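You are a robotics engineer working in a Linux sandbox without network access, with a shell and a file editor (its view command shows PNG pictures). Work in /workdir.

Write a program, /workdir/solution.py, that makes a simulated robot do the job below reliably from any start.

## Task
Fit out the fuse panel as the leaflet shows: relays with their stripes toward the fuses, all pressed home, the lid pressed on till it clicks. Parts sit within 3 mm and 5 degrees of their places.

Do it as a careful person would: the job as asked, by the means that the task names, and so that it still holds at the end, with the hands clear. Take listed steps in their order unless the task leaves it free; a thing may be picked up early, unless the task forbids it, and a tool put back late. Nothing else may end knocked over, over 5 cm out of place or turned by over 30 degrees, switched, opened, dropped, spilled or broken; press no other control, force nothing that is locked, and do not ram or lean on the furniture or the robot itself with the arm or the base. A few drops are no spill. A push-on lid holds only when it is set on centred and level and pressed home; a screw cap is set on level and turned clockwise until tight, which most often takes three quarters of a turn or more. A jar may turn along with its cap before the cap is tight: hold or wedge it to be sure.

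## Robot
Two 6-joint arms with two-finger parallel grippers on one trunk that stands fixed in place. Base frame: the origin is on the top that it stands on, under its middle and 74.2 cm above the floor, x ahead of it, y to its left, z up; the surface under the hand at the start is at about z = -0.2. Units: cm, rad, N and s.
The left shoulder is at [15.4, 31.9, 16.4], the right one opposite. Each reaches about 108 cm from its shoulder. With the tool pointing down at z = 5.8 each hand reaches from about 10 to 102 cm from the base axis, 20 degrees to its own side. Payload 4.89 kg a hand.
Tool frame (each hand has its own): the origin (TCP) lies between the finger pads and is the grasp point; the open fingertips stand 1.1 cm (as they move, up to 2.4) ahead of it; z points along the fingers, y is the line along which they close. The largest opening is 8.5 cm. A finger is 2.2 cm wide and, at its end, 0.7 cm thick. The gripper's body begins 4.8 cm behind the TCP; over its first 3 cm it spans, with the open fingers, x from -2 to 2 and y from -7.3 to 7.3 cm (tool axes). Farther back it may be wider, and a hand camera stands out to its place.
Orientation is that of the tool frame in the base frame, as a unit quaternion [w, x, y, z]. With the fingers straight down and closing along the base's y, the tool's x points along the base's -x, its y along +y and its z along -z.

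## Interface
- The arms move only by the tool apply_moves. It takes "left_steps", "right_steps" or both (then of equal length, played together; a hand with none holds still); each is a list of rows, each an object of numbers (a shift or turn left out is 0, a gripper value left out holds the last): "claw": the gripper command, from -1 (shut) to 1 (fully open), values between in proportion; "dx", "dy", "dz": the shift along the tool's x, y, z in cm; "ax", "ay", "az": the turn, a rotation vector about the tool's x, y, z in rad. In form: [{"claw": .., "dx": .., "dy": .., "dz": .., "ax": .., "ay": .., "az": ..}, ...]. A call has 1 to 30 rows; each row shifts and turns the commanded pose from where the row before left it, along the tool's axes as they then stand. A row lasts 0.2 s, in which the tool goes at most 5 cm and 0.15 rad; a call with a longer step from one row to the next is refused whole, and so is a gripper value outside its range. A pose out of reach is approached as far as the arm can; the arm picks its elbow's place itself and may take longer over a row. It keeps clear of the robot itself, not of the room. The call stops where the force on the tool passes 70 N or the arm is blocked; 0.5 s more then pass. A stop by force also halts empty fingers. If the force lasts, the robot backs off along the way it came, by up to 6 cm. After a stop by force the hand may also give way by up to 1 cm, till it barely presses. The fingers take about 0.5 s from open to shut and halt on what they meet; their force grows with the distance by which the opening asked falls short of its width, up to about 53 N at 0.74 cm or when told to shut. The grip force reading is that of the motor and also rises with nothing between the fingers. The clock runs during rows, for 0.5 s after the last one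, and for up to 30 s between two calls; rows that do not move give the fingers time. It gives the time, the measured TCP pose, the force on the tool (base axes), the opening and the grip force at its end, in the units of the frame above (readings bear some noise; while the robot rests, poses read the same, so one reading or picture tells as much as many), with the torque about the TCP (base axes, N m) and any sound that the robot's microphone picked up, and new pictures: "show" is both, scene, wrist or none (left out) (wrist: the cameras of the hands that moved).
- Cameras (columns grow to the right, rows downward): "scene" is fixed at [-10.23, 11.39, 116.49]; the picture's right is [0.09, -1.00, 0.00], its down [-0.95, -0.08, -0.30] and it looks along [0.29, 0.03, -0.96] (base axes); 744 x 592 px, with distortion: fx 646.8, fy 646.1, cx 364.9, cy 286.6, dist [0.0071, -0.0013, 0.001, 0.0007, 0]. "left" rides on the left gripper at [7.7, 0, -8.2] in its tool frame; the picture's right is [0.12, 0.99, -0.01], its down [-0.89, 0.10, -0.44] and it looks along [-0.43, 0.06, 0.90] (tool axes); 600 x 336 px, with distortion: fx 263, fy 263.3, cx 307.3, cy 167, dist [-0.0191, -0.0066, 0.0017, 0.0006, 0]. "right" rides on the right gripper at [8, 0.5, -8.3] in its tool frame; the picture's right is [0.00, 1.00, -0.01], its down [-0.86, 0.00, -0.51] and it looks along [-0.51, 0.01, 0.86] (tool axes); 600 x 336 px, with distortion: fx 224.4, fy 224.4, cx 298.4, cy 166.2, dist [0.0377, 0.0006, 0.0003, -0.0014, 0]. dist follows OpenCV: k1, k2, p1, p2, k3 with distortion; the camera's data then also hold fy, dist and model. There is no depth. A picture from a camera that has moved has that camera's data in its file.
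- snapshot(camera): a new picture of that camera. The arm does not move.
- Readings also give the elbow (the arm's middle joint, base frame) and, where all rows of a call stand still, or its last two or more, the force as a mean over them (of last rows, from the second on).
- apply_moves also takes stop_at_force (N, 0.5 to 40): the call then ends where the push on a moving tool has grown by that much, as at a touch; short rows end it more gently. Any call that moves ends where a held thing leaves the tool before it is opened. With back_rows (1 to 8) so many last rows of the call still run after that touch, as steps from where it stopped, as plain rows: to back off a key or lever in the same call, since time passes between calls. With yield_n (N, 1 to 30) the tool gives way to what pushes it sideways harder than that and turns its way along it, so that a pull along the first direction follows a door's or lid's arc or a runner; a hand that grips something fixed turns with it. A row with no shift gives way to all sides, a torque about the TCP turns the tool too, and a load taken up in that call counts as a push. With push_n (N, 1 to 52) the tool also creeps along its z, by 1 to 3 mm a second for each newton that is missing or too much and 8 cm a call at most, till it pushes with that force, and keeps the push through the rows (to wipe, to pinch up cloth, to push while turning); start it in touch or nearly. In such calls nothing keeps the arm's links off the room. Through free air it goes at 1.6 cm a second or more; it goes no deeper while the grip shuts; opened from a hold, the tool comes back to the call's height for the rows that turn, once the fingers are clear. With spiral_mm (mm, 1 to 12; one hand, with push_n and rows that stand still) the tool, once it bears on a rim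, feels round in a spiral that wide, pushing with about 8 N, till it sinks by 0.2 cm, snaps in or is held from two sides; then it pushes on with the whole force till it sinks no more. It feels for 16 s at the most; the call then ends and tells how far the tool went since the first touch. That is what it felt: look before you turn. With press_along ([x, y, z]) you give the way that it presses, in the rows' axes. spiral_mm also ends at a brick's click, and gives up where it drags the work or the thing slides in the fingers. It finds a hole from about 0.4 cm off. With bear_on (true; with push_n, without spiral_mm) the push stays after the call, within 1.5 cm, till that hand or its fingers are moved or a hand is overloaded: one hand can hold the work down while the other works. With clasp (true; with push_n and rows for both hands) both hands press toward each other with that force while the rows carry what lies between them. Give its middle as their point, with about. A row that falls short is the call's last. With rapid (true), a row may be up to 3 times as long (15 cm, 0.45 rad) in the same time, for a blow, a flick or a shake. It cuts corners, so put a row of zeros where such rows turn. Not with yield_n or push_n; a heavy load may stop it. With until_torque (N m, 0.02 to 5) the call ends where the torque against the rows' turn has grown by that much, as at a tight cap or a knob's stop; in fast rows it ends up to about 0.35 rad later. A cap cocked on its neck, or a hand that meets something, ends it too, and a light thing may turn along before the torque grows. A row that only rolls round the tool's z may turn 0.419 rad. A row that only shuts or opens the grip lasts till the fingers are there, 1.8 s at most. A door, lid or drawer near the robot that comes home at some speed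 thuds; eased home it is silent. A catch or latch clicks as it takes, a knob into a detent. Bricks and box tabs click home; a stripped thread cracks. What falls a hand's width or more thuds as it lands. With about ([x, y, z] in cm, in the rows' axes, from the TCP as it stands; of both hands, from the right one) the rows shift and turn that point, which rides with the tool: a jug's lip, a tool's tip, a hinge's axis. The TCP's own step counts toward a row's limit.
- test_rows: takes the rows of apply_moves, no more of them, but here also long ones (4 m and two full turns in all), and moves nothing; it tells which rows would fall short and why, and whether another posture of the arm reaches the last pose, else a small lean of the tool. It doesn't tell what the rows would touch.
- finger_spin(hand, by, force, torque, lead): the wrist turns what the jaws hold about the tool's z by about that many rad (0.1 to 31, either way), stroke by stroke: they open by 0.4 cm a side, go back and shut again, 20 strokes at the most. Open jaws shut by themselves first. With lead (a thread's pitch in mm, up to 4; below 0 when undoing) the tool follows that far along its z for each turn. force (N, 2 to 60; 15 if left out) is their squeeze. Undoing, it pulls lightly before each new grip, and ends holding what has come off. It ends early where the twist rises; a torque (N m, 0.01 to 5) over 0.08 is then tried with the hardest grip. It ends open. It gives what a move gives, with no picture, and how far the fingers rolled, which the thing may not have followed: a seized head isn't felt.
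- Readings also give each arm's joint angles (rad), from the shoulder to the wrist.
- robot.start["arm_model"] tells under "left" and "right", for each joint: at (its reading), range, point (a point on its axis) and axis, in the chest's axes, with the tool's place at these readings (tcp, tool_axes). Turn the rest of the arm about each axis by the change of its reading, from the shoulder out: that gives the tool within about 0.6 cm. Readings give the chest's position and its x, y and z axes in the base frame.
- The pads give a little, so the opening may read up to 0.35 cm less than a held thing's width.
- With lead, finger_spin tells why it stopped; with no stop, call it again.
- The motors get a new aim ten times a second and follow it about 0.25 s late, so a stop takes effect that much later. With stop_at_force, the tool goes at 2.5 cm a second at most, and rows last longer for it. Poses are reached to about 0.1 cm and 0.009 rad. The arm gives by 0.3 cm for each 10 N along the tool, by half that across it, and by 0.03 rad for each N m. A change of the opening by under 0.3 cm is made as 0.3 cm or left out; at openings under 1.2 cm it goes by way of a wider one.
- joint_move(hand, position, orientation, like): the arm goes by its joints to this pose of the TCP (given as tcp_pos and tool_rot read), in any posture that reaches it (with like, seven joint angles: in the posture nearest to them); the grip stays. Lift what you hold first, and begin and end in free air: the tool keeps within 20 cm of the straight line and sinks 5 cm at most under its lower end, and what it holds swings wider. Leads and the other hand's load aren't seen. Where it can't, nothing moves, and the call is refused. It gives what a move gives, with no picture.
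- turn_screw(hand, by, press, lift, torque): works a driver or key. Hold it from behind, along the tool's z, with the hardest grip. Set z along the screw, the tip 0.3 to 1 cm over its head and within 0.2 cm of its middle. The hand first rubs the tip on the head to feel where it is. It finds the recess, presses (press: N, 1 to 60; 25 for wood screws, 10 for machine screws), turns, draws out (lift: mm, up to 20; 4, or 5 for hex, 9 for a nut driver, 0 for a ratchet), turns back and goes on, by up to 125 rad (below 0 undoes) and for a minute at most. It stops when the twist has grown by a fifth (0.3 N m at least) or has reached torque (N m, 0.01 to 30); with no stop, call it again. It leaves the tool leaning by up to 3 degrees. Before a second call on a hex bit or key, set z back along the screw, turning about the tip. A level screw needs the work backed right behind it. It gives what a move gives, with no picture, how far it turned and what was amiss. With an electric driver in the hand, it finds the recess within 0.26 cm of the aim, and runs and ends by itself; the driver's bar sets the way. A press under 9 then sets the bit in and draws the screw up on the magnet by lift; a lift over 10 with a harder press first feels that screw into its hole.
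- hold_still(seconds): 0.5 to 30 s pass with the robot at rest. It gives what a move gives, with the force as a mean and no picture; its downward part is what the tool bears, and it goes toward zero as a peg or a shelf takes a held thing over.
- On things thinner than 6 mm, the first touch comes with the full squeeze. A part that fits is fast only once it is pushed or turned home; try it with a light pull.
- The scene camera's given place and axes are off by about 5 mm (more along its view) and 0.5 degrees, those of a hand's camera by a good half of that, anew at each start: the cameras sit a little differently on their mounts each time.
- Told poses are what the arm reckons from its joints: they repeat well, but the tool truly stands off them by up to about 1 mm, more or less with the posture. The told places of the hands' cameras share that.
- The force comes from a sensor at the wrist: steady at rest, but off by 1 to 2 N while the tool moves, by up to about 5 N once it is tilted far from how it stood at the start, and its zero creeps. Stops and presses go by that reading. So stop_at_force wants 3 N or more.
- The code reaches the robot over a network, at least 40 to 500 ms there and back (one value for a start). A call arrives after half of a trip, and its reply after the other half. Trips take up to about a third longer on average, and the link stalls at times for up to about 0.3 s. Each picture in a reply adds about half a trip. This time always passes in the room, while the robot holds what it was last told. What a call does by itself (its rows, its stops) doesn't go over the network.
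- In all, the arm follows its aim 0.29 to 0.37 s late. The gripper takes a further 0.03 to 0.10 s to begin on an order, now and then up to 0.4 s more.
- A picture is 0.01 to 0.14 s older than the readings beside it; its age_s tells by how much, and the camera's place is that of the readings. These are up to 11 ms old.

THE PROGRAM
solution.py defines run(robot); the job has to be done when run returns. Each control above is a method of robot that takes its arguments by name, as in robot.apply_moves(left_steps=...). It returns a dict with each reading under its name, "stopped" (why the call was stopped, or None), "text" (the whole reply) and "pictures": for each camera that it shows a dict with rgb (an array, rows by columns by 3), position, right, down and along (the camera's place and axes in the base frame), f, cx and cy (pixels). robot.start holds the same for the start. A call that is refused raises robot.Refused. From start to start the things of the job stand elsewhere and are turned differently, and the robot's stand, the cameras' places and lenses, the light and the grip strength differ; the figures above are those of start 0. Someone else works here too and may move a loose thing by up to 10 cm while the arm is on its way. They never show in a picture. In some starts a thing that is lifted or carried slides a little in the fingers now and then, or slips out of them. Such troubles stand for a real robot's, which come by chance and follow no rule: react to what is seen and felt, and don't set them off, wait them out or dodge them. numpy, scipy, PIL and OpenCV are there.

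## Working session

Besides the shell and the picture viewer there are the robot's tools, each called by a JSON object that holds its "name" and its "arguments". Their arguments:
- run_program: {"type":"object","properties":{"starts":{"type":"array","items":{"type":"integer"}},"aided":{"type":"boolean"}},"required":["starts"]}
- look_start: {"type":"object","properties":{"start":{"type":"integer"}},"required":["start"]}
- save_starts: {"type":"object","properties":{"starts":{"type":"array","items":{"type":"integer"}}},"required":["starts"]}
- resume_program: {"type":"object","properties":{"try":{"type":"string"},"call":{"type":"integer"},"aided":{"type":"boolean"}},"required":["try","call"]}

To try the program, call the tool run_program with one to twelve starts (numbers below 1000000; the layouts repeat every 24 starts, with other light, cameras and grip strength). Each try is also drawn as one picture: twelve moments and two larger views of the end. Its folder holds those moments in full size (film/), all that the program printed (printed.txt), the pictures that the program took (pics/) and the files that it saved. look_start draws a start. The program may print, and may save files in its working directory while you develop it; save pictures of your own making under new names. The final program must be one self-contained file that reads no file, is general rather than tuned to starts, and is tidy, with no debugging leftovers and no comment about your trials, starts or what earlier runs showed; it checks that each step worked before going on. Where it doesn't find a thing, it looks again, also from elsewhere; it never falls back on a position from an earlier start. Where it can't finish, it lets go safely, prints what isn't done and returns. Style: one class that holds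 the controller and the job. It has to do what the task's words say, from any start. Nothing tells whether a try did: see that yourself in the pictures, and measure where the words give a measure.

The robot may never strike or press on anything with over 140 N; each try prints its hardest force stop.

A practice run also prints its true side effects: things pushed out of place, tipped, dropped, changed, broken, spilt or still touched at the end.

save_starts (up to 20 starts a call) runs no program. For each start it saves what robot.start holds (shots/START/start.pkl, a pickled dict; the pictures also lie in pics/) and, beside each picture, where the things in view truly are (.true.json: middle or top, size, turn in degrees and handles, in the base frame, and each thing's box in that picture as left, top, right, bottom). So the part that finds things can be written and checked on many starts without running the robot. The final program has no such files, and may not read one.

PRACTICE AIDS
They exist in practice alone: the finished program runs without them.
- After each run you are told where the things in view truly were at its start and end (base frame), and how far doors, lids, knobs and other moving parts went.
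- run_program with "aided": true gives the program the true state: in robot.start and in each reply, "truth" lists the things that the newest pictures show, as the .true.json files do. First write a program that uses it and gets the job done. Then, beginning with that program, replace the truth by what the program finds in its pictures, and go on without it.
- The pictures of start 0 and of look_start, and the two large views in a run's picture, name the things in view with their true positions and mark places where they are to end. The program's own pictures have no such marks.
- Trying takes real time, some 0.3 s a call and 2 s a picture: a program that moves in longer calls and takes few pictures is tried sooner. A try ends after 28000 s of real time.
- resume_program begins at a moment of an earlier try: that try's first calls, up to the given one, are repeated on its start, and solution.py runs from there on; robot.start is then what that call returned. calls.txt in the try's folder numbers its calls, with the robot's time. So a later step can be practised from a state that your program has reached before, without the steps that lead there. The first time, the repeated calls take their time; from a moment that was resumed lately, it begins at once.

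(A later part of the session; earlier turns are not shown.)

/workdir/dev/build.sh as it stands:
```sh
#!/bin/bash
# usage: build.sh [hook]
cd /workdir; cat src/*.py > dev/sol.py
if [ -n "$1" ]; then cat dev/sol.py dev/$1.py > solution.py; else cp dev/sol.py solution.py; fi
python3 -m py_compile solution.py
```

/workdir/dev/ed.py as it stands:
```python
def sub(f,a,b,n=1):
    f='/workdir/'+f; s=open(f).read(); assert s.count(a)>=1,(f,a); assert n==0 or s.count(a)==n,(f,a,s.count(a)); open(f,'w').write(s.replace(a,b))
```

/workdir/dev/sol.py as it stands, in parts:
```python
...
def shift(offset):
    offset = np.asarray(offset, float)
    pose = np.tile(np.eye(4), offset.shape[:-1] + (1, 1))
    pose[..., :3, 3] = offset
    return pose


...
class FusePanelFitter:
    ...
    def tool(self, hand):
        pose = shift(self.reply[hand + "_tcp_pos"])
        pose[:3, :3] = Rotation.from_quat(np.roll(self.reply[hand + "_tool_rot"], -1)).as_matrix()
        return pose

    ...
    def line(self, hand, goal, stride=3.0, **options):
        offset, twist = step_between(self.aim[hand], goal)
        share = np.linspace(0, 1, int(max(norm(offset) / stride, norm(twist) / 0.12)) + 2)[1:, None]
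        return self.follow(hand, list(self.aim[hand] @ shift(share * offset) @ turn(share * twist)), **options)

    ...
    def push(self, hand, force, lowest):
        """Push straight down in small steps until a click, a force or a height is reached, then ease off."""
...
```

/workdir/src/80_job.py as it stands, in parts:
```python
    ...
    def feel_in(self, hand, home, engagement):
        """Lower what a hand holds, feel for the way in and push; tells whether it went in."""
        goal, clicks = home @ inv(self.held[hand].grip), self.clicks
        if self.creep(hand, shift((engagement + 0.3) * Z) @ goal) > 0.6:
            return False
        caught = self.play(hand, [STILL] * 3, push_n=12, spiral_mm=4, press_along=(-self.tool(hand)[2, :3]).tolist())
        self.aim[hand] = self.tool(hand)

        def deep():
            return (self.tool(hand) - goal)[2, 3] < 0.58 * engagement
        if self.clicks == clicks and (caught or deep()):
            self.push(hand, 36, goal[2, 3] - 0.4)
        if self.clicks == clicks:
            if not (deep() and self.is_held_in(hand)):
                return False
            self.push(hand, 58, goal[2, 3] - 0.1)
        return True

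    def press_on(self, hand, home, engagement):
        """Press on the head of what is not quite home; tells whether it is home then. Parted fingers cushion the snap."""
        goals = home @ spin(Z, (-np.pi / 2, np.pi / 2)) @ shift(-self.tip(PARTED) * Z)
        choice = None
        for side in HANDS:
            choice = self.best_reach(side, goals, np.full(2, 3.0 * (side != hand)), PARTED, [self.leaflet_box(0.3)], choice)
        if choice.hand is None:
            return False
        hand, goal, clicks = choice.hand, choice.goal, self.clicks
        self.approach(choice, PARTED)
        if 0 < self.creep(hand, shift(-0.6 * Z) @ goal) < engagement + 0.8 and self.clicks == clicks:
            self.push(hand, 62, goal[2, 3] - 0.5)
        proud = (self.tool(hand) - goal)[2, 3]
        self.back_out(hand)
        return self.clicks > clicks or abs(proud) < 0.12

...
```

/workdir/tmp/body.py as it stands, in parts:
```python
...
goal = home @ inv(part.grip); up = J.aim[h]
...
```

{"name": "resume_program", "arguments": {"try": "034_start54", "call": 386}}

```text
start 54: the program ran to its end; ended at 2588 s after 919 calls; force stops 11, the hardest at 98 N; side effects: the hand isn't clear of fp fuse1; picture: runs/036_start54/film.png
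truly, at the start (base frame, cm): blade fuse middle [45.9, 3.5, -0.4], turned 125.0 degrees; blade fuse middle [41.6, 29.2, -0.4], turned 9.0 degrees; blade fuse middle [29.5, 15.7, -0.4], turned -9.0 degrees; blade fuse middle [37.2, 26.1, -0.4], turned -167.0 degrees; blade fuse middle [44.6, 11.6, -0.4], turned -176.0 degrees; blade fuse middle [20.3, 15.6, -0.4], turned -152.0 degrees; blade fuse middle [39.6, 18.4, -0.4], turned 38.0 degrees; cube relay middle [16.6, 1.4, 0.5], turned 172.0 degrees; cube relay middle [46.5, -9.0, 0.5], turned -34.0 degrees; cube relay middle [37.9, -11.5, 0.5], turned -36.0 degrees; cube relay middle [35.3, -18.7, 0.5], turned 110.0 degrees; panel lid middle [55.9, -26.5, 2.4], turned -157.0 degrees; fuse panel leaflet middle [60.2, 7.3, 12.2], turned -86.0 degrees; fuse holder middle [25.4, 33.5, 0.1], turned -94.0 degrees; relay holder middle [29.1, -28.6, 0.1], turned -85.0 degrees
truly, at the end (base frame, cm): blade fuse middle [45.9, 3.5, -0.4], turned 125.0 degrees; blade fuse middle [41.6, 29.2, -0.4], turned 9.0 degrees; blade fuse middle [29.6, 4.2, 3.5], turned 95.0 degrees; blade fuse middle [29.5, 15.7, -0.4], turned -9.0 degrees; blade fuse middle [37.2, 26.1, -0.4], turned -167.0 degrees; blade fuse middle [44.6, 11.6, -0.4], turned -176.0 degrees; blade fuse middle [34.7, 13.3, -0.4], turned 122.0 degrees; blade fuse middle [30.0, 0.6, 3.4], turned 95.0 degrees; blade fuse middle [20.3, 15.6, -0.4], turned -152.0 degrees; blade fuse middle [29.3, 7.9, 3.5], turned 95.0 degrees; cube relay middle [34.8, -2.8, 3.8], turned -85.0 degrees; cube relay middle [33.8, 8.3, 3.8], turned -84.0 degrees; cube relay middle [34.1, 4.6, 3.8], turned -85.0 degrees; cube relay middle [34.4, 0.9, 3.9], turned -85.0 degrees; cube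 relay middle [35.1, -6.4, 3.8], turned -85.0 degrees; panel lid middle [55.9, -26.5, 2.4], turned -157.0 degrees
dth + .9); J.line(h, goal, 1); J.jaws(h, 0)
    ~~~~~~^^^^^^^^^^^^
  File "solution.py", line 407, in line
    return self.follow(hand, list(self.aim[hand] @ shift(share * offset) @ turn(share * twist)), **options)
           ~~~~~~~~~~~^^^^^^^^^^^^^^^^^^^^^^^^^^^^^^^^^^^^^^^^^^^^^^^^^^^^^^^^^^^^^^^^^^^^^^^^^^^^^^^^^^^^^
  File "solution.py", line 401, in follow
    raise RuntimeError(f"the {hand} hand did not arrive: {stopped or 'it fell short'}")
RuntimeError: the left hand did not arrive: stopped in row 1 (left hand): the held thing left the tool; the commanded pose is now the measured one

sim 2587 real 1142 pics 0
```

```bash
cd /workdir && f=runs/036_start54/log.txt; for v in A B; do echo $v $(grep -c "RESULT $v" $f) $(grep "RESULT $v" $f | grep -c '\*') $(grep "RESULT $v" $f | grep -o '![0-9]*'); grep "RESULT $v" $f | head -4; done; grep Error $f
```

```text
A 21 21 !91 !92 !87 !70 !94 !79
 807   24 RESULT A 1/8.08 11/8.07 23/8.04 31/7.96 41/7.88 40/7.47* 2/7.53
 895   78 RESULT A 2/8.08 10/8.08 23/8.06 31/7.97 41/7.85 41/7.42* 3/7.52
 979  128 RESULT A 1/8.09 10/8.07 23/8.04 31/7.95 40/7.89 1/7.57!91* 1/7.52
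1064  179 RESULT A 2/8.08 10/8.07 23/8.05 32/7.96 39/7.87 40/7.46* 3/7.50
B 21 21 !98 !70 !80 !79 !91
 851   51 RESULT B 1/8.09 10/8.07 20/8.03 29/7.98 39/7.89 2/7.48!98* 1/7.49
 937  104 RESULT B 1/8.07 10/8.06 23/8.03 31/7.97 40/7.91 40/7.47* 1/7.50
1022  154 RESULT B 2/8.06 14/8.04 23/8.03 33/7.96 32/7.47* 1/7.51
1104  204 RESULT B 2/8.05 11/8.04 23/8.03 21/7.53* 1/7.52
    raise RuntimeError(f"the {hand} hand did not arrive: {stopped or 'it fell short'}")
RuntimeError: the left hand did not arrive: stopped in row 1 (left hand): the held thing left the tool; the commanded pose is now the measured one
```

```bash
cd /workdir && python - <<'E'
import sys; sys.path.insert(0,'dev')
from ed import sub
sub('src/80_job.py','self.push(hand, 36, goal[2, 3] - 0.4)','self.push(hand, 36, goal[2, 3])')
sub('src/80_job.py','self.push(hand, 58, goal[2, 3] - 0.1)','self.push(hand, 58, goal[2, 3] + 0.2)')
sub('src/80_job.py','''        proud = (self.tool(hand) - goal)[2, 3]
''','''        proud = (self.tool(hand) - goal)[2, 3]
        self.line(hand, shift(Z) @ self.aim[hand], 0.5, pressing=True)
''')
E
dev/build.sh log; cat src/70_pass.py
```

```text
    # ------------------------------------------------------------------ from hand to hand

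    def head_hold(self, part):
        """The pose of the taking tool in a held part's frame. Its fingers pass between the giver's only on a fuse."""
        size = self.size(part)
        free = self.pad_contact(part, inv(part.grip), part.width)[1]
        depth = min(1.5 * self.scale, np.inf if part.kind == "fuse" and part.width > 2 * size[1] else free - 0.15)
        return shift((depth - self.tip(size[1])) * Z)

    def passable(self, part):
        hold = inv(part.grip)
        return abs(hold[2, 1]) < 0.5 and hold[2, 2] < 0.35 and self.pad_contact(part, hold, part.width)[1] > (0.9 if part.kind == "relay" else 0.6)

    def plan_meeting(self, giver):
        """Where a held part is to change hands, and the taking tool's pose in its frame."""
        part, taker = self.held[giver], OTHER[giver]
        openings = {giver: part.width + 1.6, taker: self.size(part)[1] + 1.4}
        count = 5000
        places = self.random.uniform((20, -32, self.table + 11), (48, 32, self.table + 24), (count, 3))
        toward = INWARD[giver] * Y + self.random.normal(size=(count, 3)) * (0.7, 0, 0.25)
        poses = frame(places, toward, self.random.normal(size=(count, 3))) @ inv(frame(0 * Z, part.grip[2, :3] - Z, (0.5, 0.6, 0.1)))
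        poses[0] = self.aim[giver] @ part.grip
        below = poses[:, :3, 3] * (1, 1, 0) + self.table * Z
        risk = 2 * ramp(box_distance(below, self.fixtures()), 8, 0) + 0.1 * poses[:, 2, 3]
        risk[0] = -9 if norm(poses[0, :3, 3] - self.aim[taker][:3, 3]) < 2 * STANDOFF else np.inf
        best = Item(cost=np.inf)
        for hold in self.head_hold(part) @ spin(Z, (0, np.pi)):
            holds = {giver: inv(part.grip), taker: hold}
            balls = {hand: self.hand_balls(openings[hand], fine=True) for hand in HANDS}
            if any(ball_gap(carry_balls(holds[hand], balls[hand][balls[hand][:, 2] < -1.5]),
                            carry_balls(holds[OTHER[hand]], balls[OTHER[hand]])) < 0.1 for hand in HANDS):
                continue
            joints, costs = {}, risk.copy()
            for hand in HANDS:
                joints[hand], reached = self.inverse(hand, (poses @ holds[hand])[:, None] @ shift(np.outer((0, -STANDOFF - 1), Z)))
                tilt = 1 + (poses @ holds[hand])[:, 2, 2]
                costs += np.where(reached.all(1), 0.3 * self.effort(self.joints(hand), joints[hand][:, 0]) + 3 * tilt ** 2, np.inf)
            for batch in np.array_split(np.argsort(costs), count // 50):
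                batch = batch[costs[batch] < best.cost]
                if not len(batch):
                    break
                arms = {hand: self.body(hand, joints[hand][batch], openings[hand]) for hand in HANDS}
                clear = ball_gap(arms[giver].all[:, 0], arms[taker].all[:, 1]) > 2.7
                for hand in HANDS:
                    links = arms[hand].all[:, 0, :-arms[hand].hand.shape[-2]]
                    clear &= self.clearance(hand, joints[hand][batch], openings[hand]).min(1) > np.where(batch, 0.5, -0.5)
                    clear &= ball_gap(links, arms[OTHER[hand]].all[:, 0]) > 2.7
                if clear.any():
                    best = Item(cost=costs[batch[clear][0]], pose=poses[batch[clear][0]], hold=hold, opening=openings[taker])
        if best.cost == np.inf:
            raise RuntimeError("the hands find no place to meet")
        return best

    def meet(self, giver):
        """Bring the free hand in front of the head of the part that the other holds; tells where it is to grip."""
        for _ in range(3):
            meeting = self.plan_meeting(giver)
            offering, taking = meeting.pose @ inv(self.held[giver].grip), meeting.pose @ meeting.hold
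            self.travel(giver, offering)
            self.travel(OTHER[giver], taking @ shift(-(STANDOFF + 1) * Z), meeting.opening)
            if np.allclose(self.aim[giver], offering, atol=0.3):
                return self.tool(giver) @ self.held[giver].grip @ meeting.hold
        raise RuntimeError("the arms keep getting in each other's way")

    def measure_grip(self, hand, views):
        """How a part sits in the fingers. It takes clear signs in the pictures to overrule what was thought."""
        part, tool = self.held[hand], self.tool(hand)
        size, pose = self.size(part), tool @ part.grip
        for view in views:
            self.appraise(view, [])
        shape, printed = self.box_score(views, size, part.colour.tone), self.print_score(views, part.kind, part.colour, pose)
        to_head = shift(-size * Z / 2)
        expected = self.by_stripe(printed, pose) @ inv(to_head)

        def score(poses):
            moved = norm((poses - expected)[:, :3, 3] @ tool[:3, :3] * (1, 2, 1), axis=1)
            turned = norm((poses - expected)[:, :3, :3], axis=(1, 2))
            return shape(poses) + 0.5 * printed(poses @ to_head) - 0.22 * np.hypot(moved, 1.2 * turned)
        slid = self.fit_box(score, expected, (0.35, 0.2), tool[:3, 1])[0]
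        options = np.array([expected, slid, self.fit_box(score, slid, (0.1, 0.1))[0]])
        return self.centred(part, inv(tool) @ options[np.argmax(score(options) - (0, 0.04, 0.12))] @ to_head, self.opening(hand))

    def hand_over(self, giver):
        """Let the other hand take a part by its head."""
        part, taker = self.held[giver], OTHER[giver]
        self.meet(giver)
        part.grip = self.measure_grip(giver, [self.look(hand) for hand in HANDS])
        if not self.passable(part):
            raise RuntimeError(f"the {part.kind} has slid too far in the fingers")
        goal = self.meet(giver)
        if self.creep(taker, goal) > (0.6 if part.kind == "fuse" else 0.35):
            raise RuntimeError("the taking fingers met something")
        self.close_on(taker, part, self.tool(giver) @ part.grip)
        del self.way_out[taker]
        self.release(giver, 1.6)
        self.line(giver, self.aim[giver] @ shift(-STANDOFF * Z), 1.5)
        self.held[taker].grip = self.measure_grip(taker, [self.look(hand) for hand in HANDS])
        return taker
```

{"name": "run_program", "arguments": {"starts": [121,126,130,132,134,137,139,140,141,142,143,135]}}

```text
start 121: the program ran to its end; ended at 1650 s after 711 calls; force stops 0; side effects: none; picture: runs/037_start121/film.png
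truly, at the start (base frame, cm): blade fuse middle [32.4, 2.2, 0.2], turned 91.0 degrees; blade fuse middle [39.4, 1.6, 0.2], turned 110.0 degrees; blade fuse middle [7.8, -7.1, 0.2], turned 45.0 degrees; blade fuse middle [5.6, 13.8, 0.2], turned 72.0 degrees; blade fuse middle [43.5, 27.4, 0.2], turned -62.0 degrees; blade fuse middle [35.5, 19.9, 0.2], turned 88.0 degrees; blade fuse middle [6.7, 7.1, 0.2], turned -39.0 degrees; blade fuse middle [16.2, -3.2, 0.2], turned 118.0 degrees; blade fuse middle [16.7, 5.1, 0.2], turned 80.0 degrees; blade fuse middle [32.1, 30.9, 0.2], turned -144.0 degrees; cube relay middle [11.7, -15.1, 1.1], turned -53.0 degrees; cube relay middle [38.8, -21.3, 1.1], turned 31.0 degrees; cube relay middle [20.9, -30.0, 1.1], turned 96.0 degrees; cube relay middle [46.4, -2.6, 1.1], turned 92.0 degrees; cube relay middle [45.9, -9.1, 1.1], turned -113.0 degrees; panel lid middle [42.3, -39.3, 2.9], turned 101.0 degrees
truly, at the end (base frame, cm): blade fuse middle [24.2, -11.8, 3.9], turned 101.0 degrees; blade fuse middle [28.5, -14.5, 3.9], turned 101.0 degrees; blade fuse middle [25.6, -18.6, 3.9], turned 101.0 degrees; blade fuse middle [27.2, -7.6, 3.9], turned 101.0 degrees; blade fuse middle [22.9, -4.8, 3.9], turned 101.0 degrees; blade fuse middle [29.3, -17.9, 3.9], turned 101.0 degrees; blade fuse middle [23.5, -8.3, 3.9], turned 101.0 degrees; blade fuse middle [27.9, -11.0, 3.9], turned -79.0 degrees; blade fuse middle [26.5, -4.1, 3.9], turned -79.0 degrees; blade fuse middle [24.9, -15.1, 3.9], turned -79.0 degrees; cube relay middle [32.7, -13.7, 4.2], turned -79.0 degrees; cube relay middle [30.7, -3.3, 4.3], turned -79.0 degrees; cube relay middle [31.3, -6.7, 4.2], turned -79.0 degrees; cube relay middle [33.4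, -17.1, 4.2], turned -78.0 degrees; cube relay middle [32.0, -10.2, 4.2], turned -79.0 degrees; panel lid middle [28.2, -10.9, 5.3], turned 101.0 degrees
fit_seat[(0, 2)]: the jaws did not close on the relay
The panel is fitted out and its lid is on.
sim 1649 real 1318 pics 161

start 126: the program ran to its end; ended at 1524 s after 714 calls; force stops 0; side effects: none; picture: runs/037_start126/film.png
truly, at the start (base frame, cm): blade fuse middle [45.9, 3.5, -0.4], turned 125.0 degrees; blade fuse middle [41.6, 29.2, -0.4], turned 9.0 degrees; blade fuse middle [10.9, 12.1, -0.4], turned -13.0 degrees; blade fuse middle [29.3, 15.6, -0.4], turned -7.0 degrees; blade fuse middle [37.2, 26.1, -0.4], turned -167.0 degrees; blade fuse middle [44.6, 11.6, -0.4], turned -176.0 degrees; blade fuse middle [34.7, 13.3, -0.4], turned 122.0 degrees; blade fuse middle [15.1, 24.7, -0.4], turned -149.0 degrees; blade fuse middle [20.3, 15.6, -0.4], turned -152.0 degrees; blade fuse middle [39.6, 18.4, -0.4], turned 38.0 degrees; cube relay middle [16.6, 1.4, 0.5], turned 172.0 degrees; cube relay middle [46.5, -9.0, 0.5], turned -34.0 degrees; cube relay middle [37.9, -11.5, 0.5], turned -36.0 degrees; cube relay middle [35.3, -18.7, 0.5], turned 110.0 degrees; cube relay middle [13.6, -6.7, 0.5], turned -15.0 degrees; panel lid middle [55.9, -26.5, 2.4], turned -157.0 degrees
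truly, at the end (base frame, cm): blade fuse middle [26.1, 0.2, 3.5], turned 95.0 degrees; blade fuse middle [30.3, -3.1, 3.5], turned -85.0 degrees; blade fuse middle [29.6, 4.3, 3.5], turned -85.0 degrees; blade fuse middle [26.8, -7.2, 3.5], turned 95.0 degrees; blade fuse middle [25.4, 7.6, 3.5], turned -85.0 degrees; blade fuse middle [30.7, -6.8, 3.5], turned 95.0 degrees; blade fuse middle [25.7, 3.9, 3.5], turned 95.0 degrees; blade fuse middle [30.0, 0.6, 3.5], turned 95.0 degrees; blade fuse middle [26.4, -3.4, 3.5], turned -85.0 degrees; blade fuse middle [29.3, 7.9, 3.5], turned 95.0 degrees; cube relay middle [34.8, -2.7, 3.8], turned -85.0 degrees; cube relay middle [33.7, 8.3, 3.8], turned -85.0 degrees; cube relay middle [34.1, 4.6, 3.8], turned -85.0 degrees; cube relay middle [34.5, 1.0, 3.8], turned -84.0 degrees; cube relay middle [35.1, -6.4, 3.8], turned -84.0 degrees; panel lid middle [30.3, 0.6, 5.0], turned -85.0 degrees
fit_seat[(2, 1)]: the jaws did not close on the fuse
The panel is fitted out and its lid is on.
sim 1524 real 1236 pics 163

start 130: the program ran to its end; ended at 1676 s after 811 calls; force stops 0; side effects: none; picture: runs/037_start130/film.png
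truly, at the start (base frame, cm): blade fuse middle [30.8, 47.6, 0.3], turned 84.0 degrees; blade fuse middle [37.9, 16.8, 0.3], turned 67.0 degrees; blade fuse middle [42.6, 51.3, 0.3], turned 115.0 degrees; blade fuse middle [44.1, 7.0, 0.3], turned 175.0 degrees; blade fuse middle [37.6, 46.3, 0.3], turned 58.0 degrees; blade fuse middle [43.8, 1.2, 0.3], turned 29.0 degrees; blade fuse middle [43.7, 16.8, 0.3], turned -82.0 degrees; blade fuse middle [19.2, 32.7, 0.3], turned -55.0 degrees; blade fuse middle [28.4, 37.4, 0.3], turned -173.0 degrees; blade fuse middle [7.4, 7.3, 0.3], turned -144.0 degrees; cube relay middle [31.4, -21.5, 1.2], turned -30.0 degrees; cube relay middle [11.3, -16.5, 1.2], turned -157.0 degrees; cube relay middle [33.3, -14.1, 1.2], turned -21.0 degrees; cube relay middle [10.1, -2.1, 1.2], turned -23.0 degrees; cube relay middle [13.4, 4.8, 1.2], turned -57.0 degrees; panel lid middle [36.9, -38.8, 3.1], turned 175.0 degrees
truly, at the end (base frame, cm): blade fuse middle [25.9, 4.8, 4.2], turned -102.0 degrees; blade fuse middle [28.9, 0.3, 4.2], turned 78.0 degrees; blade fuse middle [27.4, 11.9, 4.1], turned 78.0 degrees; blade fuse middle [30.4, 7.5, 4.2], turned 78.0 degrees; blade fuse middle [24.3, -2.4, 4.2], turned 78.0 degrees; blade fuse middle [26.6, 8.3, 4.2], turned -102.0 degrees; blade fuse middle [28.1, -3.3, 4.2], turned 78.0 degrees; blade fuse middle [29.6, 3.9, 4.2], turned 78.0 degrees; blade fuse middle [31.1, 11.0, 4.2], turned 78.0 degrees; blade fuse middle [25.1, 1.2, 4.2], turned -102.0 degrees; cube relay middle [35.5, 10.2, 4.5], turned -102.0 degrees; cube relay middle [33.2, -0.5, 4.4], turned -103.0 degrees; cube relay middle [34.7, 6.6, 4.4], turned -102.0 degrees; cube relay middle [33.9, 3.0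, 4.5], turned -102.0 degrees; cube relay middle [32.4, -4.2, 4.5], turned -102.0 degrees; panel lid middle [30.0, 3.8, 5.7], turned -102.0 degrees
fit_seat[(1, 3)]: the hands find no place to meet
fit_seat[(1, 4)]: the jaws did not close on the fuse
The panel is fitted out and its lid is on.
sim 1676 real 1395 pics 170

start 132: the program ran to its end; ended at 1511 s after 658 calls; force stops 0; side effects: none; picture: runs/037_start132/film.png
truly, at the start (base frame, cm): blade fuse middle [42.0, 2.2, -0.5], turned -55.0 degrees; blade fuse middle [8.9, 18.3, -0.5], turned 63.0 degrees; blade fuse middle [45.7, 11.8, -0.5], turned -143.0 degrees; blade fuse middle [28.4, 12.4, -0.5], turned 89.0 degrees; blade fuse middle [45.4, -5.0, -0.5], turned -53.0 degrees; blade fuse middle [16.9, 15.6, -0.5], turned -129.0 degrees; blade fuse middle [16.1, 31.7, -0.5], turned 122.0 degrees; blade fuse middle [23.0, 14.8, -0.5], turned 10.0 degrees; blade fuse middle [48.3, 18.3, -0.5], turned 67.0 degrees; blade fuse middle [20.0, 8.2, -0.5], turned 9.0 degrees; cube relay middle [11.5, -20.0, 0.4], turned -120.0 degrees; cube relay middle [15.5, -27.3, 0.4], turned 166.0 degrees; cube relay middle [33.2, -14.9, 0.4], turned -35.0 degrees; cube relay middle [18.8, -10.8, 0.4], turned 20.0 degrees; cube relay middle [1.8, -20.5, 0.4], turned -34.0 degrees; panel lid middle [39.1, -28.7, 2.2], turned 161.0 degrees
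truly, at the end (base frame, cm): blade fuse middle [25.2, -0.8, 3.2], turned 87.0 degrees; blade fuse middle [28.7, -4.6, 3.2], turned 87.0 degrees; blade fuse middle [24.8, -7.9, 3.2], turned 87.0 degrees; blade fuse middle [25.6, 6.2, 3.3], turned 87.0 degrees; blade fuse middle [29.2, 2.5, 3.3], turned 87.0 degrees; blade fuse middle [28.5, -8.1, 3.2], turned -93.0 degrees; blade fuse middle [25.4, 2.7, 3.2], turned 87.0 degrees; blade fuse middle [29.0, -1.0, 3.3], turned 87.0 degrees; blade fuse middle [25.0, -4.3, 3.3], turned 87.0 degrees; blade fuse middle [29.4, 6.0, 3.3], turned 87.0 degrees; cube relay middle [33.7, 5.8, 3.5], turned -93.0 degrees; cube relay middle [33.1, -4.8, 3.6], turned -93.0 degrees; cube relay middle [33.4, 2.3, 3.5], turned -93.0 degrees; cube relay middle [32.8, -8.4, 3.5], turned -93.0 degrees; cube relay middle [33.2, -1.2, 3.6], turned -93.0 degrees; panel lid middle [29.3, -1.0, 4.7], turned -93.0 degrees
fit_seat[(1, 3)]: the jaws did not close on the fuse
The panel is fitted out and its lid is on.
sim 1510 real 1260 pics 160

start 134: the program ran to its end; ended at 1561 s after 786 calls; force stops 0; side effects: none; picture: runs/037_start134/film.png
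truly, at the start (base frame, cm): blade fuse middle [10.4, 1.1, 0.2], turned -155.0 degrees; blade fuse middle [0.4, 27.9, 0.2], turned 30.0 degrees; blade fuse middle [9.3, 11.5, 0.2], turned -20.0 degrees; blade fuse middle [6.7, -6.8, 0.2], turned -153.0 degrees; blade fuse middle [12.9, -19.9, 0.2], turned 95.0 degrees; blade fuse middle [37.5, 7.5, 0.2], turned 115.0 degrees; blade fuse middle [2.4, 17.3, 0.2], turned 64.0 degrees; blade fuse middle [23.1, 2.5, 0.3], turned -109.0 degrees; blade fuse middle [39.1, -12.6, 0.2], turned -169.0 degrees; blade fuse middle [40.0, -0.5, 0.2], turned -44.0 degrees; cube relay middle [33.2, -30.9, 1.1], turned -57.0 degrees; cube relay middle [22.7, -39.2, 1.1], turned -135.0 degrees; cube relay middle [10.5, -13.1, 1.1], turned -65.0 degrees; cube relay middle [36.8, -54.1, 1.1], turned -133.0 degrees; panel lid middle [45.3, -31.1, 3.1], turned -86.0 degrees; fuse panel leaflet middle [62.4, -4.7, 13.6], turned -77.0 degrees
truly, at the end (base frame, cm): blade fuse middle [22.0, -12.3, 4.2], turned 104.0 degrees; blade fuse middle [26.7, -15.0, 4.1], turned -76.0 degrees; blade fuse middle [25.0, -7.8, 4.1], turned 104.0 degrees; blade fuse middle [23.8, -19.5, 4.1], turned -76.0 degrees; blade fuse middle [20.3, -5.1, 4.2], turned 104.0 degrees; blade fuse middle [27.6, -18.6, 4.1], turned -76.0 degrees; blade fuse middle [21.2, -8.8, 4.1], turned 104.0 degrees; blade fuse middle [25.8, -11.4, 4.1], turned 104.0 degrees; blade fuse middle [22.9, -16.0, 4.2], turned -76.0 degrees; blade fuse middle [24.1, -4.2, 4.1], turned 104.0 degrees; cube relay middle [28.4, -3.2, 4.5], turned -76.0 degrees; cube relay middle [31.0, -13.9, 4.5], turned -76.0 degrees; cube relay middle [29.3, -6.8, 4.5], turned -76.0 degrees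; cube relay middle [31.9, -17.5, 4.5], turned -76.0 degrees; cube relay middle [30.2, -10.4, 4.4], turned -76.0 degrees; panel lid middle [26.2, -11.3, 5.6], turned -76.0 degrees
fit_seat[(1, 4)]: the hands find no place to meet
The panel is fitted out and its lid is on.
sim 1560 real 1311 pics 169

start 137: the program ran to its end; ended at 1556 s after 729 calls; force stops 0; side effects: none; picture: runs/037_start137/film.png
truly, at the start (base frame, cm): blade fuse middle [14.9, 17.2, 0.1], turned 137.0 degrees; blade fuse middle [42.8, 31.4, 0.1], turned -51.0 degrees; blade fuse middle [21.4, 15.7, 0.1], turned 121.0 degrees; blade fuse middle [43.3, 20.7, 0.1], turned -89.0 degrees; blade fuse middle [18.0, -0.7, 0.1], turned 114.0 degrees; blade fuse middle [34.8, 49.3, 0.1], turned -93.0 degrees; blade fuse middle [45.0, 13.0, 0.1], turned -93.0 degrees; blade fuse middle [44.1, 0.2, 0.1], turned 159.0 degrees; blade fuse middle [34.8, 16.8, 0.1], turned -8.0 degrees; cube relay middle [16.1, -9.2, 0.9], turned 169.0 degrees; cube relay middle [34.7, -17.6, 0.9], turned 163.0 degrees; cube relay middle [13.0, -15.0, 0.9], turned -55.0 degrees; cube relay middle [11.7, -30.3, 0.9], turned 116.0 degrees; cube relay middle [43.7, -7.3, 0.9], turned -30.0 degrees; panel lid middle [49.9, -28.8, 2.8], turned -129.0 degrees; fuse panel leaflet middle [59.9, 9.7, 12.3], turned -88.0 degrees
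truly, at the end (base frame, cm): blade fuse middle [30.1, -1.1, 3.9], turned 92.0 degrees; blade fuse middle [26.3, 2.3, 3.8], turned 92.0 degrees; blade fuse middle [26.1, 9.4, 3.8], turned 92.0 degrees; blade fuse middle [29.9, 6.0, 3.8], turned 92.0 degrees; blade fuse middle [26.5, -4.7, 3.8], turned 92.0 degrees; blade fuse middle [30.2, -4.6, 3.8], turned -88.0 degrees; blade fuse middle [26.2, 5.8, 3.8], turned 92.0 degrees; blade fuse middle [30.0, 2.5, 3.8], turned 92.0 degrees; blade fuse middle [29.8, 9.5, 3.8], turned 92.0 degrees; blade fuse middle [26.4, -1.2, 3.8], turned -88.0 degrees; cube relay middle [34.3, -0.9, 4.1], turned -88.0 degrees; cube relay middle [34.0, 9.6, 4.1], turned -88.0 degrees; cube relay middle [34.2, 6.1, 4.1], turned -88.0 degrees; cube relay middle [34.3, 2.6, 4.1], turned -88.0 degrees; cube relay middle [34.5, -4.4, 4.1], turned -88.0 degrees; panel lid middle [30.4, 2.5, 5.2], turned -88.0 degrees
The panel is fitted out and its lid is on.
sim 1555 real 1307 pics 157

start 139: the program ran to its end; ended at 1543 s after 780 calls; force stops 2, the hardest at 70 N; side effects: none; picture: runs/037_start139/film.png
truly, at the start (base frame, cm): blade fuse middle [15.0, 14.5, 0.0], turned -46.0 degrees; blade fuse middle [49.2, 11.1, 0.0], turned -104.0 degrees; blade fuse middle [5.0, 26.9, 0.0], turned 91.0 degrees; blade fuse middle [40.3, 7.8, 0.0], turned 15.0 degrees; blade fuse middle [14.8, 48.8, 0.0], turned -142.0 degrees; blade fuse middle [35.9, 20.7, 0.0], turned -130.0 degrees; blade fuse middle [9.5, 22.4, 0.0], turned 121.0 degrees; blade fuse middle [44.4, 31.4, 0.0], turned 180.0 degrees; blade fuse middle [12.4, 29.6, 0.0], turned -173.0 degrees; blade fuse middle [44.2, 16.2, 0.0],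 turned -56.0 degrees; cube relay middle [17.9, -4.2, 0.8], turned -122.0 degrees; cube relay middle [48.7, 0.8, 0.8], turned 80.0 degrees; cube relay middle [15.4, -18.4, 0.8], turned 157.0 degrees; cube relay middle [31.7, -17.1, 2.3], turned -3.0 degrees; cube relay middle [21.7, -12.2, 0.8], turned -9.0 degrees; panel lid middle [47.4, -21.6, 2.7], turned -81.0 degrees
truly, at the end (base frame, cm): blade fuse middle [22.7, 5.5, 3.7], turned 100.0 degrees; blade fuse middle [27.0, 2.5, 3.8], turned -80.0 degrees; blade fuse middle [23.9, -1.5, 3.7], turned -80.0 degrees; blade fuse middle [21.5, 12.4, 3.7], turned -80.0 degrees; blade fuse middle [25.8, 9.6, 3.7], turned -80.0 degrees; blade fuse middle [27.6, -1.0, 3.7], turned 100.0 degrees; blade fuse middle [22.1, 9.0, 3.8], turned 100.0 degrees; blade fuse middle [26.4, 6.1, 3.7], turned 100.0 degrees; blade fuse middle [23.3, 1.9, 3.7], turned 100.0 degrees; blade fuse middle [25.2, 13.0, 3.7], turned 100.0 degrees; cube relay middle [31.2, 3.3, 4.0], turned -80.0 degrees; cube relay middle [29.4, 13.8, 4.0], turned -80.0 degrees; cube relay middle [30.0, 10.3, 4.0], turned -80.0 degrees; cube relay middle [30.6, 6.8, 4.1], turned -80.0 degrees; cube relay middle [31.8, -0.1, 4.0], turned -80.0 degrees; panel lid middle [26.8, 6.1, 5.2], turned -80.0 degrees
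fit_seat[(1, 1)]: the jaws did not close on the fuse
The panel is fitted out and its lid is on.
sim 1543 real 1320 pics 160

start 140: the program ran to its end; ended at 1662 s after 808 calls; force stops 0; side effects: none; picture: runs/037_start140/film.png
truly, at the start (base frame, cm): blade fuse middle [46.9, 51.4, 0.0], turned 157.0 degrees; blade fuse middle [41.7, 22.4, 0.0], turned 3.0 degrees; blade fuse middle [10.4, 30.3, 0.0], turned -170.0 degrees; blade fuse middle [29.5, 28.5, 0.0], turned -97.0 degrees; blade fuse middle [13.1, 22.1, 0.0], turned -64.0 degrees; blade fuse middle [43.3, 12.1, 0.0], turned -6.0 degrees; blade fuse middle [44.1, 28.1, 0.0], turned -2.0 degrees; cube relay middle [46.8, 4.5, 0.9], turned -90.0 degrees; cube relay middle [8.6, -20.4, 0.9], turned 146.0 degrees; cube relay middle [14.3, -5.2, 0.9], turned 69.0 degrees; cube relay middle [16.4, 10.0, 0.9], turned 160.0 degrees; cube relay middle [14.5, -19.4, 0.9], turned -66.0 degrees; panel lid middle [35.1, -20.7, 2.8], turned 86.0 degrees; fuse panel leaflet middle [63.1, 1.3, 12.8], turned -103.0 degrees; fuse holder middle [38.9, 39.0, 0.6], turned -131.0 degrees; relay holder middle [22.4, -12.2, 0.6], turned -95.0 degrees
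truly, at the end (base frame, cm): blade fuse middle [24.4, 14.0, 3.8], turned 84.0 degrees; blade fuse middle [27.8, 10.0, 3.9], turned -96.0 degrees; blade fuse middle [25.1, 21.0, 3.9], turned -96.0 degrees; blade fuse middle [28.5, 17.2, 3.8], turned 84.0 degrees; blade fuse middle [23.7, 6.8, 3.9], turned 84.0 degrees; blade fuse middle [24.7, 17.5, 3.9], turned 84.0 degrees; blade fuse middle [27.4, 6.4, 3.9], turned 84.0 degrees; blade fuse middle [28.1, 13.6, 3.9], turned -96.0 degrees; blade fuse middle [24.0, 10.4, 3.9], turned 84.0 degrees; blade fuse middle [28.8, 20.7, 3.8], turned 84.0 degrees; cube relay middle [32.1, 9.6, 4.1], turned -96.0 degrees; cube relay middle [33.2, 20.2, 4.1], turned -96.0 degrees; cube relay middle [32.8, 16.7, 4.2], turned -96.0 degrees; cube relay middle [31.8, 6.0, 4.1], turned -96.0 degrees; cube relay middle [32.5, 13.1, 4.2], turned -95.0 degrees; panel lid middle [28.5, 13.5, 5.3], turned 84.0 degrees
fit_seat[(1, 3)]: the fuse slipped out of the fingers
fit_seat[(1, 3)]: the fuse has slid too far in the fingers
The panel is fitted out and its lid is on.
sim 1661 real 1366 pics 172

start 141: the program ran to its end; ended at 1612 s after 674 calls; force stops 0; side effects: none; picture: runs/037_start141/film.png
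truly, at the start (base frame, cm): blade fuse middle [17.1, 14.6, 0.2], turned 165.0 degrees; blade fuse middle [39.0, 38.1, 0.2], turned 122.0 degrees; blade fuse middle [48.1, 19.9, 0.2], turned 23.0 degrees; blade fuse middle [12.8, 21.6, 0.2], turned 157.0 degrees; blade fuse middle [26.3, 49.7, 0.2], turned -71.0 degrees; blade fuse middle [41.4, 32.2, 0.2], turned -21.0 degrees; blade fuse middle [32.6, 47.7, 0.2], turned -99.0 degrees; blade fuse middle [41.2, 5.5, 0.2], turned -138.0 degrees; blade fuse middle [40.1, 12.6, 0.2], turned 77.0 degrees; cube relay middle [18.2, -9.6, 1.1], turned -117.0 degrees; cube relay middle [13.0, -21.5, 1.1], turned -4.0 degrees; cube relay middle [17.2, 4.1, 1.1], turned -149.0 degrees; cube relay middle [9.4, -4.7, 1.1], turned 11.0 degrees; panel lid middle [47.9, -28.3, 3.0], turned 0.0 degrees; fuse panel leaflet middle [63.2, 4.7, 12.7], turned -88.0 degrees; fuse holder middle [28.8, 33.2, 0.7], turned -97.0 degrees
truly, at the end (base frame, cm): blade fuse middle [22.6, 5.4, 3.9], turned 92.0 degrees; blade fuse middle [26.4, 2.0, 4.1], turned -88.0 degrees; blade fuse middle [26.2, 9.0, 3.9], turned 92.0 degrees; blade fuse middle [22.4, 12.4, 3.9], turned 92.0 degrees; blade fuse middle [22.8, -1.6, 4.0], turned 92.0 degrees; blade fuse middle [22.5, 8.9, 3.9], turned 92.0 degrees; blade fuse middle [26.5, -1.5, 3.9], turned -88.0 degrees; blade fuse middle [26.3, 5.5, 4.0], turned -88.0 degrees; blade fuse middle [26.1, 12.6, 4.0], turned 92.0 degrees; blade fuse middle [22.7, 1.8, 4.0], turned 92.0 degrees; cube relay middle [30.3, 12.6, 4.2], turned -88.0 degrees; cube relay middle [30.6, 2.0, 4.3], turned -88.0 degrees; cube relay middle [30.4, 9.1, 4.3], turned -89.0 degrees; cube relay middle [30.5, 5.6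, 4.2], turned -88.0 degrees; cube relay middle [30.7, -1.5, 4.2], turned -89.0 degrees; panel lid middle [26.6, 5.5, 5.4], turned 92.0 degrees
fit_seat[(0, 1)]: the hand was held up on the way down
fit_seat[(1, 1)]: the jaws did not close on the fuse
The panel is fitted out and its lid is on.
sim 1612 real 1315 pics 169

start 142: the program ran to its end; ended at 1720 s after 816 calls; force stops 0; side effects: none; picture: runs/037_start142/film.png
truly, at the start (base frame, cm): blade fuse middle [39.6, 23.9, -0.4], turned -4.0 degrees; blade fuse middle [30.8, 48.3, -0.4], turned -113.0 degrees; blade fuse middle [26.5, 22.9, -0.4], turned 146.0 degrees; blade fuse middle [8.4, 3.2, -0.4], turned 41.0 degrees; blade fuse middle [33.0, 24.2, -0.4], turned -69.0 degrees; blade fuse middle [8.1, 12.6, -0.4], turned 90.0 degrees; blade fuse middle [42.3, 33.9, -0.4], turned -27.0 degrees; blade fuse middle [-0.3, 30.6, -0.4], turned 116.0 degrees; blade fuse middle [23.6, -3.8, -0.1], turned 97.0 degrees; cube relay middle [41.6, 14.7, 0.6], turned 148.0 degrees; cube relay middle [41.5, -1.2, 0.6], turned -23.0 degrees; cube relay middle [36.0, 8.4, 0.6], turned -155.0 degrees; cube relay middle [7.0, -12.9, 0.6], turned 166.0 degrees; cube relay middle [15.1, -8.7, 0.6], turned 69.0 degrees; panel lid middle [42.6, -24.2, 2.5], turned -116.0 degrees; fuse panel leaflet middle [60.3, 16.5, 11.7], turned -84.0 degrees
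truly, at the end (base frame, cm): blade fuse middle [23.9, 4.3, 3.5], turned 99.0 degrees; blade fuse middle [19.5, 7.4, 3.5], turned 99.0 degrees; blade fuse middle [18.4, 14.6, 3.5], turned 99.0 degrees; blade fuse middle [22.8, 11.7, 3.6], turned 99.0 degrees; blade fuse middle [20.6, 0.2, 3.6], turned 99.0 degrees; blade fuse middle [24.5, 0.8, 3.5], turned 99.0 degrees; blade fuse middle [19.0, 11.0, 3.6], turned -81.0 degrees; blade fuse middle [23.4, 8.0, 3.5], turned 99.0 degrees; blade fuse middle [20.1, 3.8, 3.6], turned 99.0 degrees; blade fuse middle [22.3, 15.2, 3.5], turned -81.0 degrees; cube relay middle [26.6, 16.0, 3.9], turned -82.0 degrees; cube relay middle [28.3, 5.1, 3.9], turned -81.0 degrees; cube relay middle [27.2, 12.3, 3.8], turned -81.0 degrees; cube relay middle [27.7, 8.7, 3.9], turned -81.0 degrees; cube relay middle [28.9, 1.4, 3.9], turned -81.0 degrees; panel lid middle [23.7, 8.1, 5.0], turned -82.0 degrees
fit_seat[(1, 3)]: the jaws did not close on the fuse
The panel is fitted out and its lid is on.
sim 1719 real 1441 pics 170

start 143: the program ran to its end; ended at 1673 s after 751 calls; force stops 0; side effects: none; picture: runs/037_start143/film.png
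truly, at the start (base frame, cm): blade fuse middle [52.9, 32.5, 0.0], turned -131.0 degrees; blade fuse middle [33.5, 47.7, 0.0], turned 1.0 degrees; blade fuse middle [45.5, 9.3, 0.0], turned -159.0 degrees; blade fuse middle [47.1, -4.2, 0.0], turned -135.0 degrees; blade fuse middle [41.5, 15.8, 0.0], turned 138.0 degrees; blade fuse middle [38.8, 39.9, 0.0], turned 82.0 degrees; blade fuse middle [9.9, 23.2, 0.0], turned 65.0 degrees; blade fuse middle [15.5, 17.1, 0.0], turned 169.0 degrees; blade fuse middle [21.3, 20.7, 0.0], turned -104.0 degrees; cube relay middle [15.7, -38.3, 0.9], turned 24.0 degrees; cube relay middle [29.1, -42.6, 0.9], turned -143.0 degrees; cube relay middle [45.0, -11.1, 0.9], turned -41.0 degrees; cube relay middle [27.0, -19.9, 0.9], turned 42.0 degrees; cube relay middle [4.9, -12.6, 0.9], turned 108.0 degrees; panel lid middle [38.2, -24.5, 2.8], turned -89.0 degrees; fuse panel leaflet middle [64.1, 1.1, 12.5], turned -92.0 degrees
truly, at the end (base frame, cm): blade fuse middle [28.6, 1.0, 3.8], turned -97.0 degrees; blade fuse middle [25.3, 5.0, 3.8], turned 83.0 degrees; blade fuse middle [29.4, 8.1, 3.7], turned -97.0 degrees; blade fuse middle [24.4, -2.1, 3.8], turned -97.0 degrees; blade fuse middle [26.1, 12.1, 3.8], turned -97.0 degrees; blade fuse middle [28.2, -2.5, 3.8], turned -97.0 degrees; blade fuse middle [25.7, 8.5, 3.8], turned -97.0 degrees; blade fuse middle [29.0, 4.6, 3.8], turned 83.0 degrees; blade fuse middle [24.9, 1.5, 3.8], turned 83.0 degrees; blade fuse middle [29.8, 11.7, 3.8], turned 83.0 degrees; cube relay middle [34.1, 11.1, 4.1], turned -96.0 degrees; cube relay middle [32.8, 0.5, 4.0], turned -96.0 degrees; cube relay middle [33.7, 7.6, 4.1], turned -97.0 degrees; cube relay middle [33.3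, 4.0, 4.1], turned -96.0 degrees; cube relay middle [32.4, -3.0, 4.1], turned -97.0 degrees; panel lid middle [29.4, 4.5, 5.2], turned -97.0 degrees
fit_seat[(0, 0)]: the relay is no longer where it was
fit_seat[(2, 4)]: the hands find no place to meet
The panel is fitted out and its lid is on.
sim 1673 real 1403 pics 165

start 135: the program ran to its end; ended at 1620 s after 746 calls; force stops 0; side effects: none; picture: runs/037_start135/film.png
truly, at the start (base frame, cm): blade fuse middle [31.7, 8.5, -0.1], turned 99.0 degrees; blade fuse middle [39.8, 21.4, -0.1], turned -106.0 degrees; blade fuse middle [32.4, 40.0, -0.1], turned -69.0 degrees; blade fuse middle [17.5, -8.6, -0.1], turned -155.0 degrees; blade fuse middle [17.9, -2.9, -0.1], turned 52.0 degrees; blade fuse middle [11.3, 15.8, -0.1], turned 49.0 degrees; blade fuse middle [23.5, 6.6, -0.1], turned 144.0 degrees; blade fuse middle [43.6, 1.9, -0.1], turned 62.0 degrees; cube relay middle [20.6, -34.0, 0.8], turned -104.0 degrees; cube relay middle [40.3, -19.6, 0.8], turned -44.0 degrees; cube relay middle [33.6, -30.1, 0.8], turned -66.0 degrees; cube relay middle [42.6, -8.9, 0.8], turned -4.0 degrees; cube relay middle [15.3, -20.3, 0.8], turned 36.0 degrees; panel lid middle [51.9, -40.8, 2.6], turned -90.0 degrees; fuse panel leaflet middle [58.4, -1.7, 12.4], turned -89.0 degrees
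truly, at the end (base frame, cm): blade fuse middle [25.3, -5.9, 3.6], turned -86.0 degrees; blade fuse middle [29.2, -9.1, 3.6], turned 94.0 degrees; blade fuse middle [28.7, -2.1, 3.6], turned -86.0 degrees; blade fuse middle [24.8, 1.1, 3.6], turned 94.0 degrees; blade fuse middle [25.7, -12.9, 3.7], turned 94.0 degrees; blade fuse middle [29.4, -12.6, 3.6], turned 94.0 degrees; blade fuse middle [25.0, -2.4, 3.6], turned 94.0 degrees; blade fuse middle [28.9, -5.7, 3.6], turned -86.0 degrees; blade fuse middle [28.5, 1.4, 3.7], turned -86.0 degrees; blade fuse middle [25.5, -9.4, 3.6], turned -86.0 degrees; cube relay middle [33.4, -8.8, 3.9], turned -86.0 degrees; cube relay middle [32.7, 1.7, 4.0], turned -86.0 degrees; cube relay middle [32.9, -1.9, 3.9], turned -86.0 degrees; cube relay middle [33.7, -12.4, 3.9], turned -86.0 degrees; cube relay middle [33.2, -5.3, 4.0], turned -86.0 degrees; panel lid middle [29.3, -5.6, 5.0], turned -86.0 degrees
The panel is fitted out and its lid is on.
sim 1619 real 1321 pics 165
```

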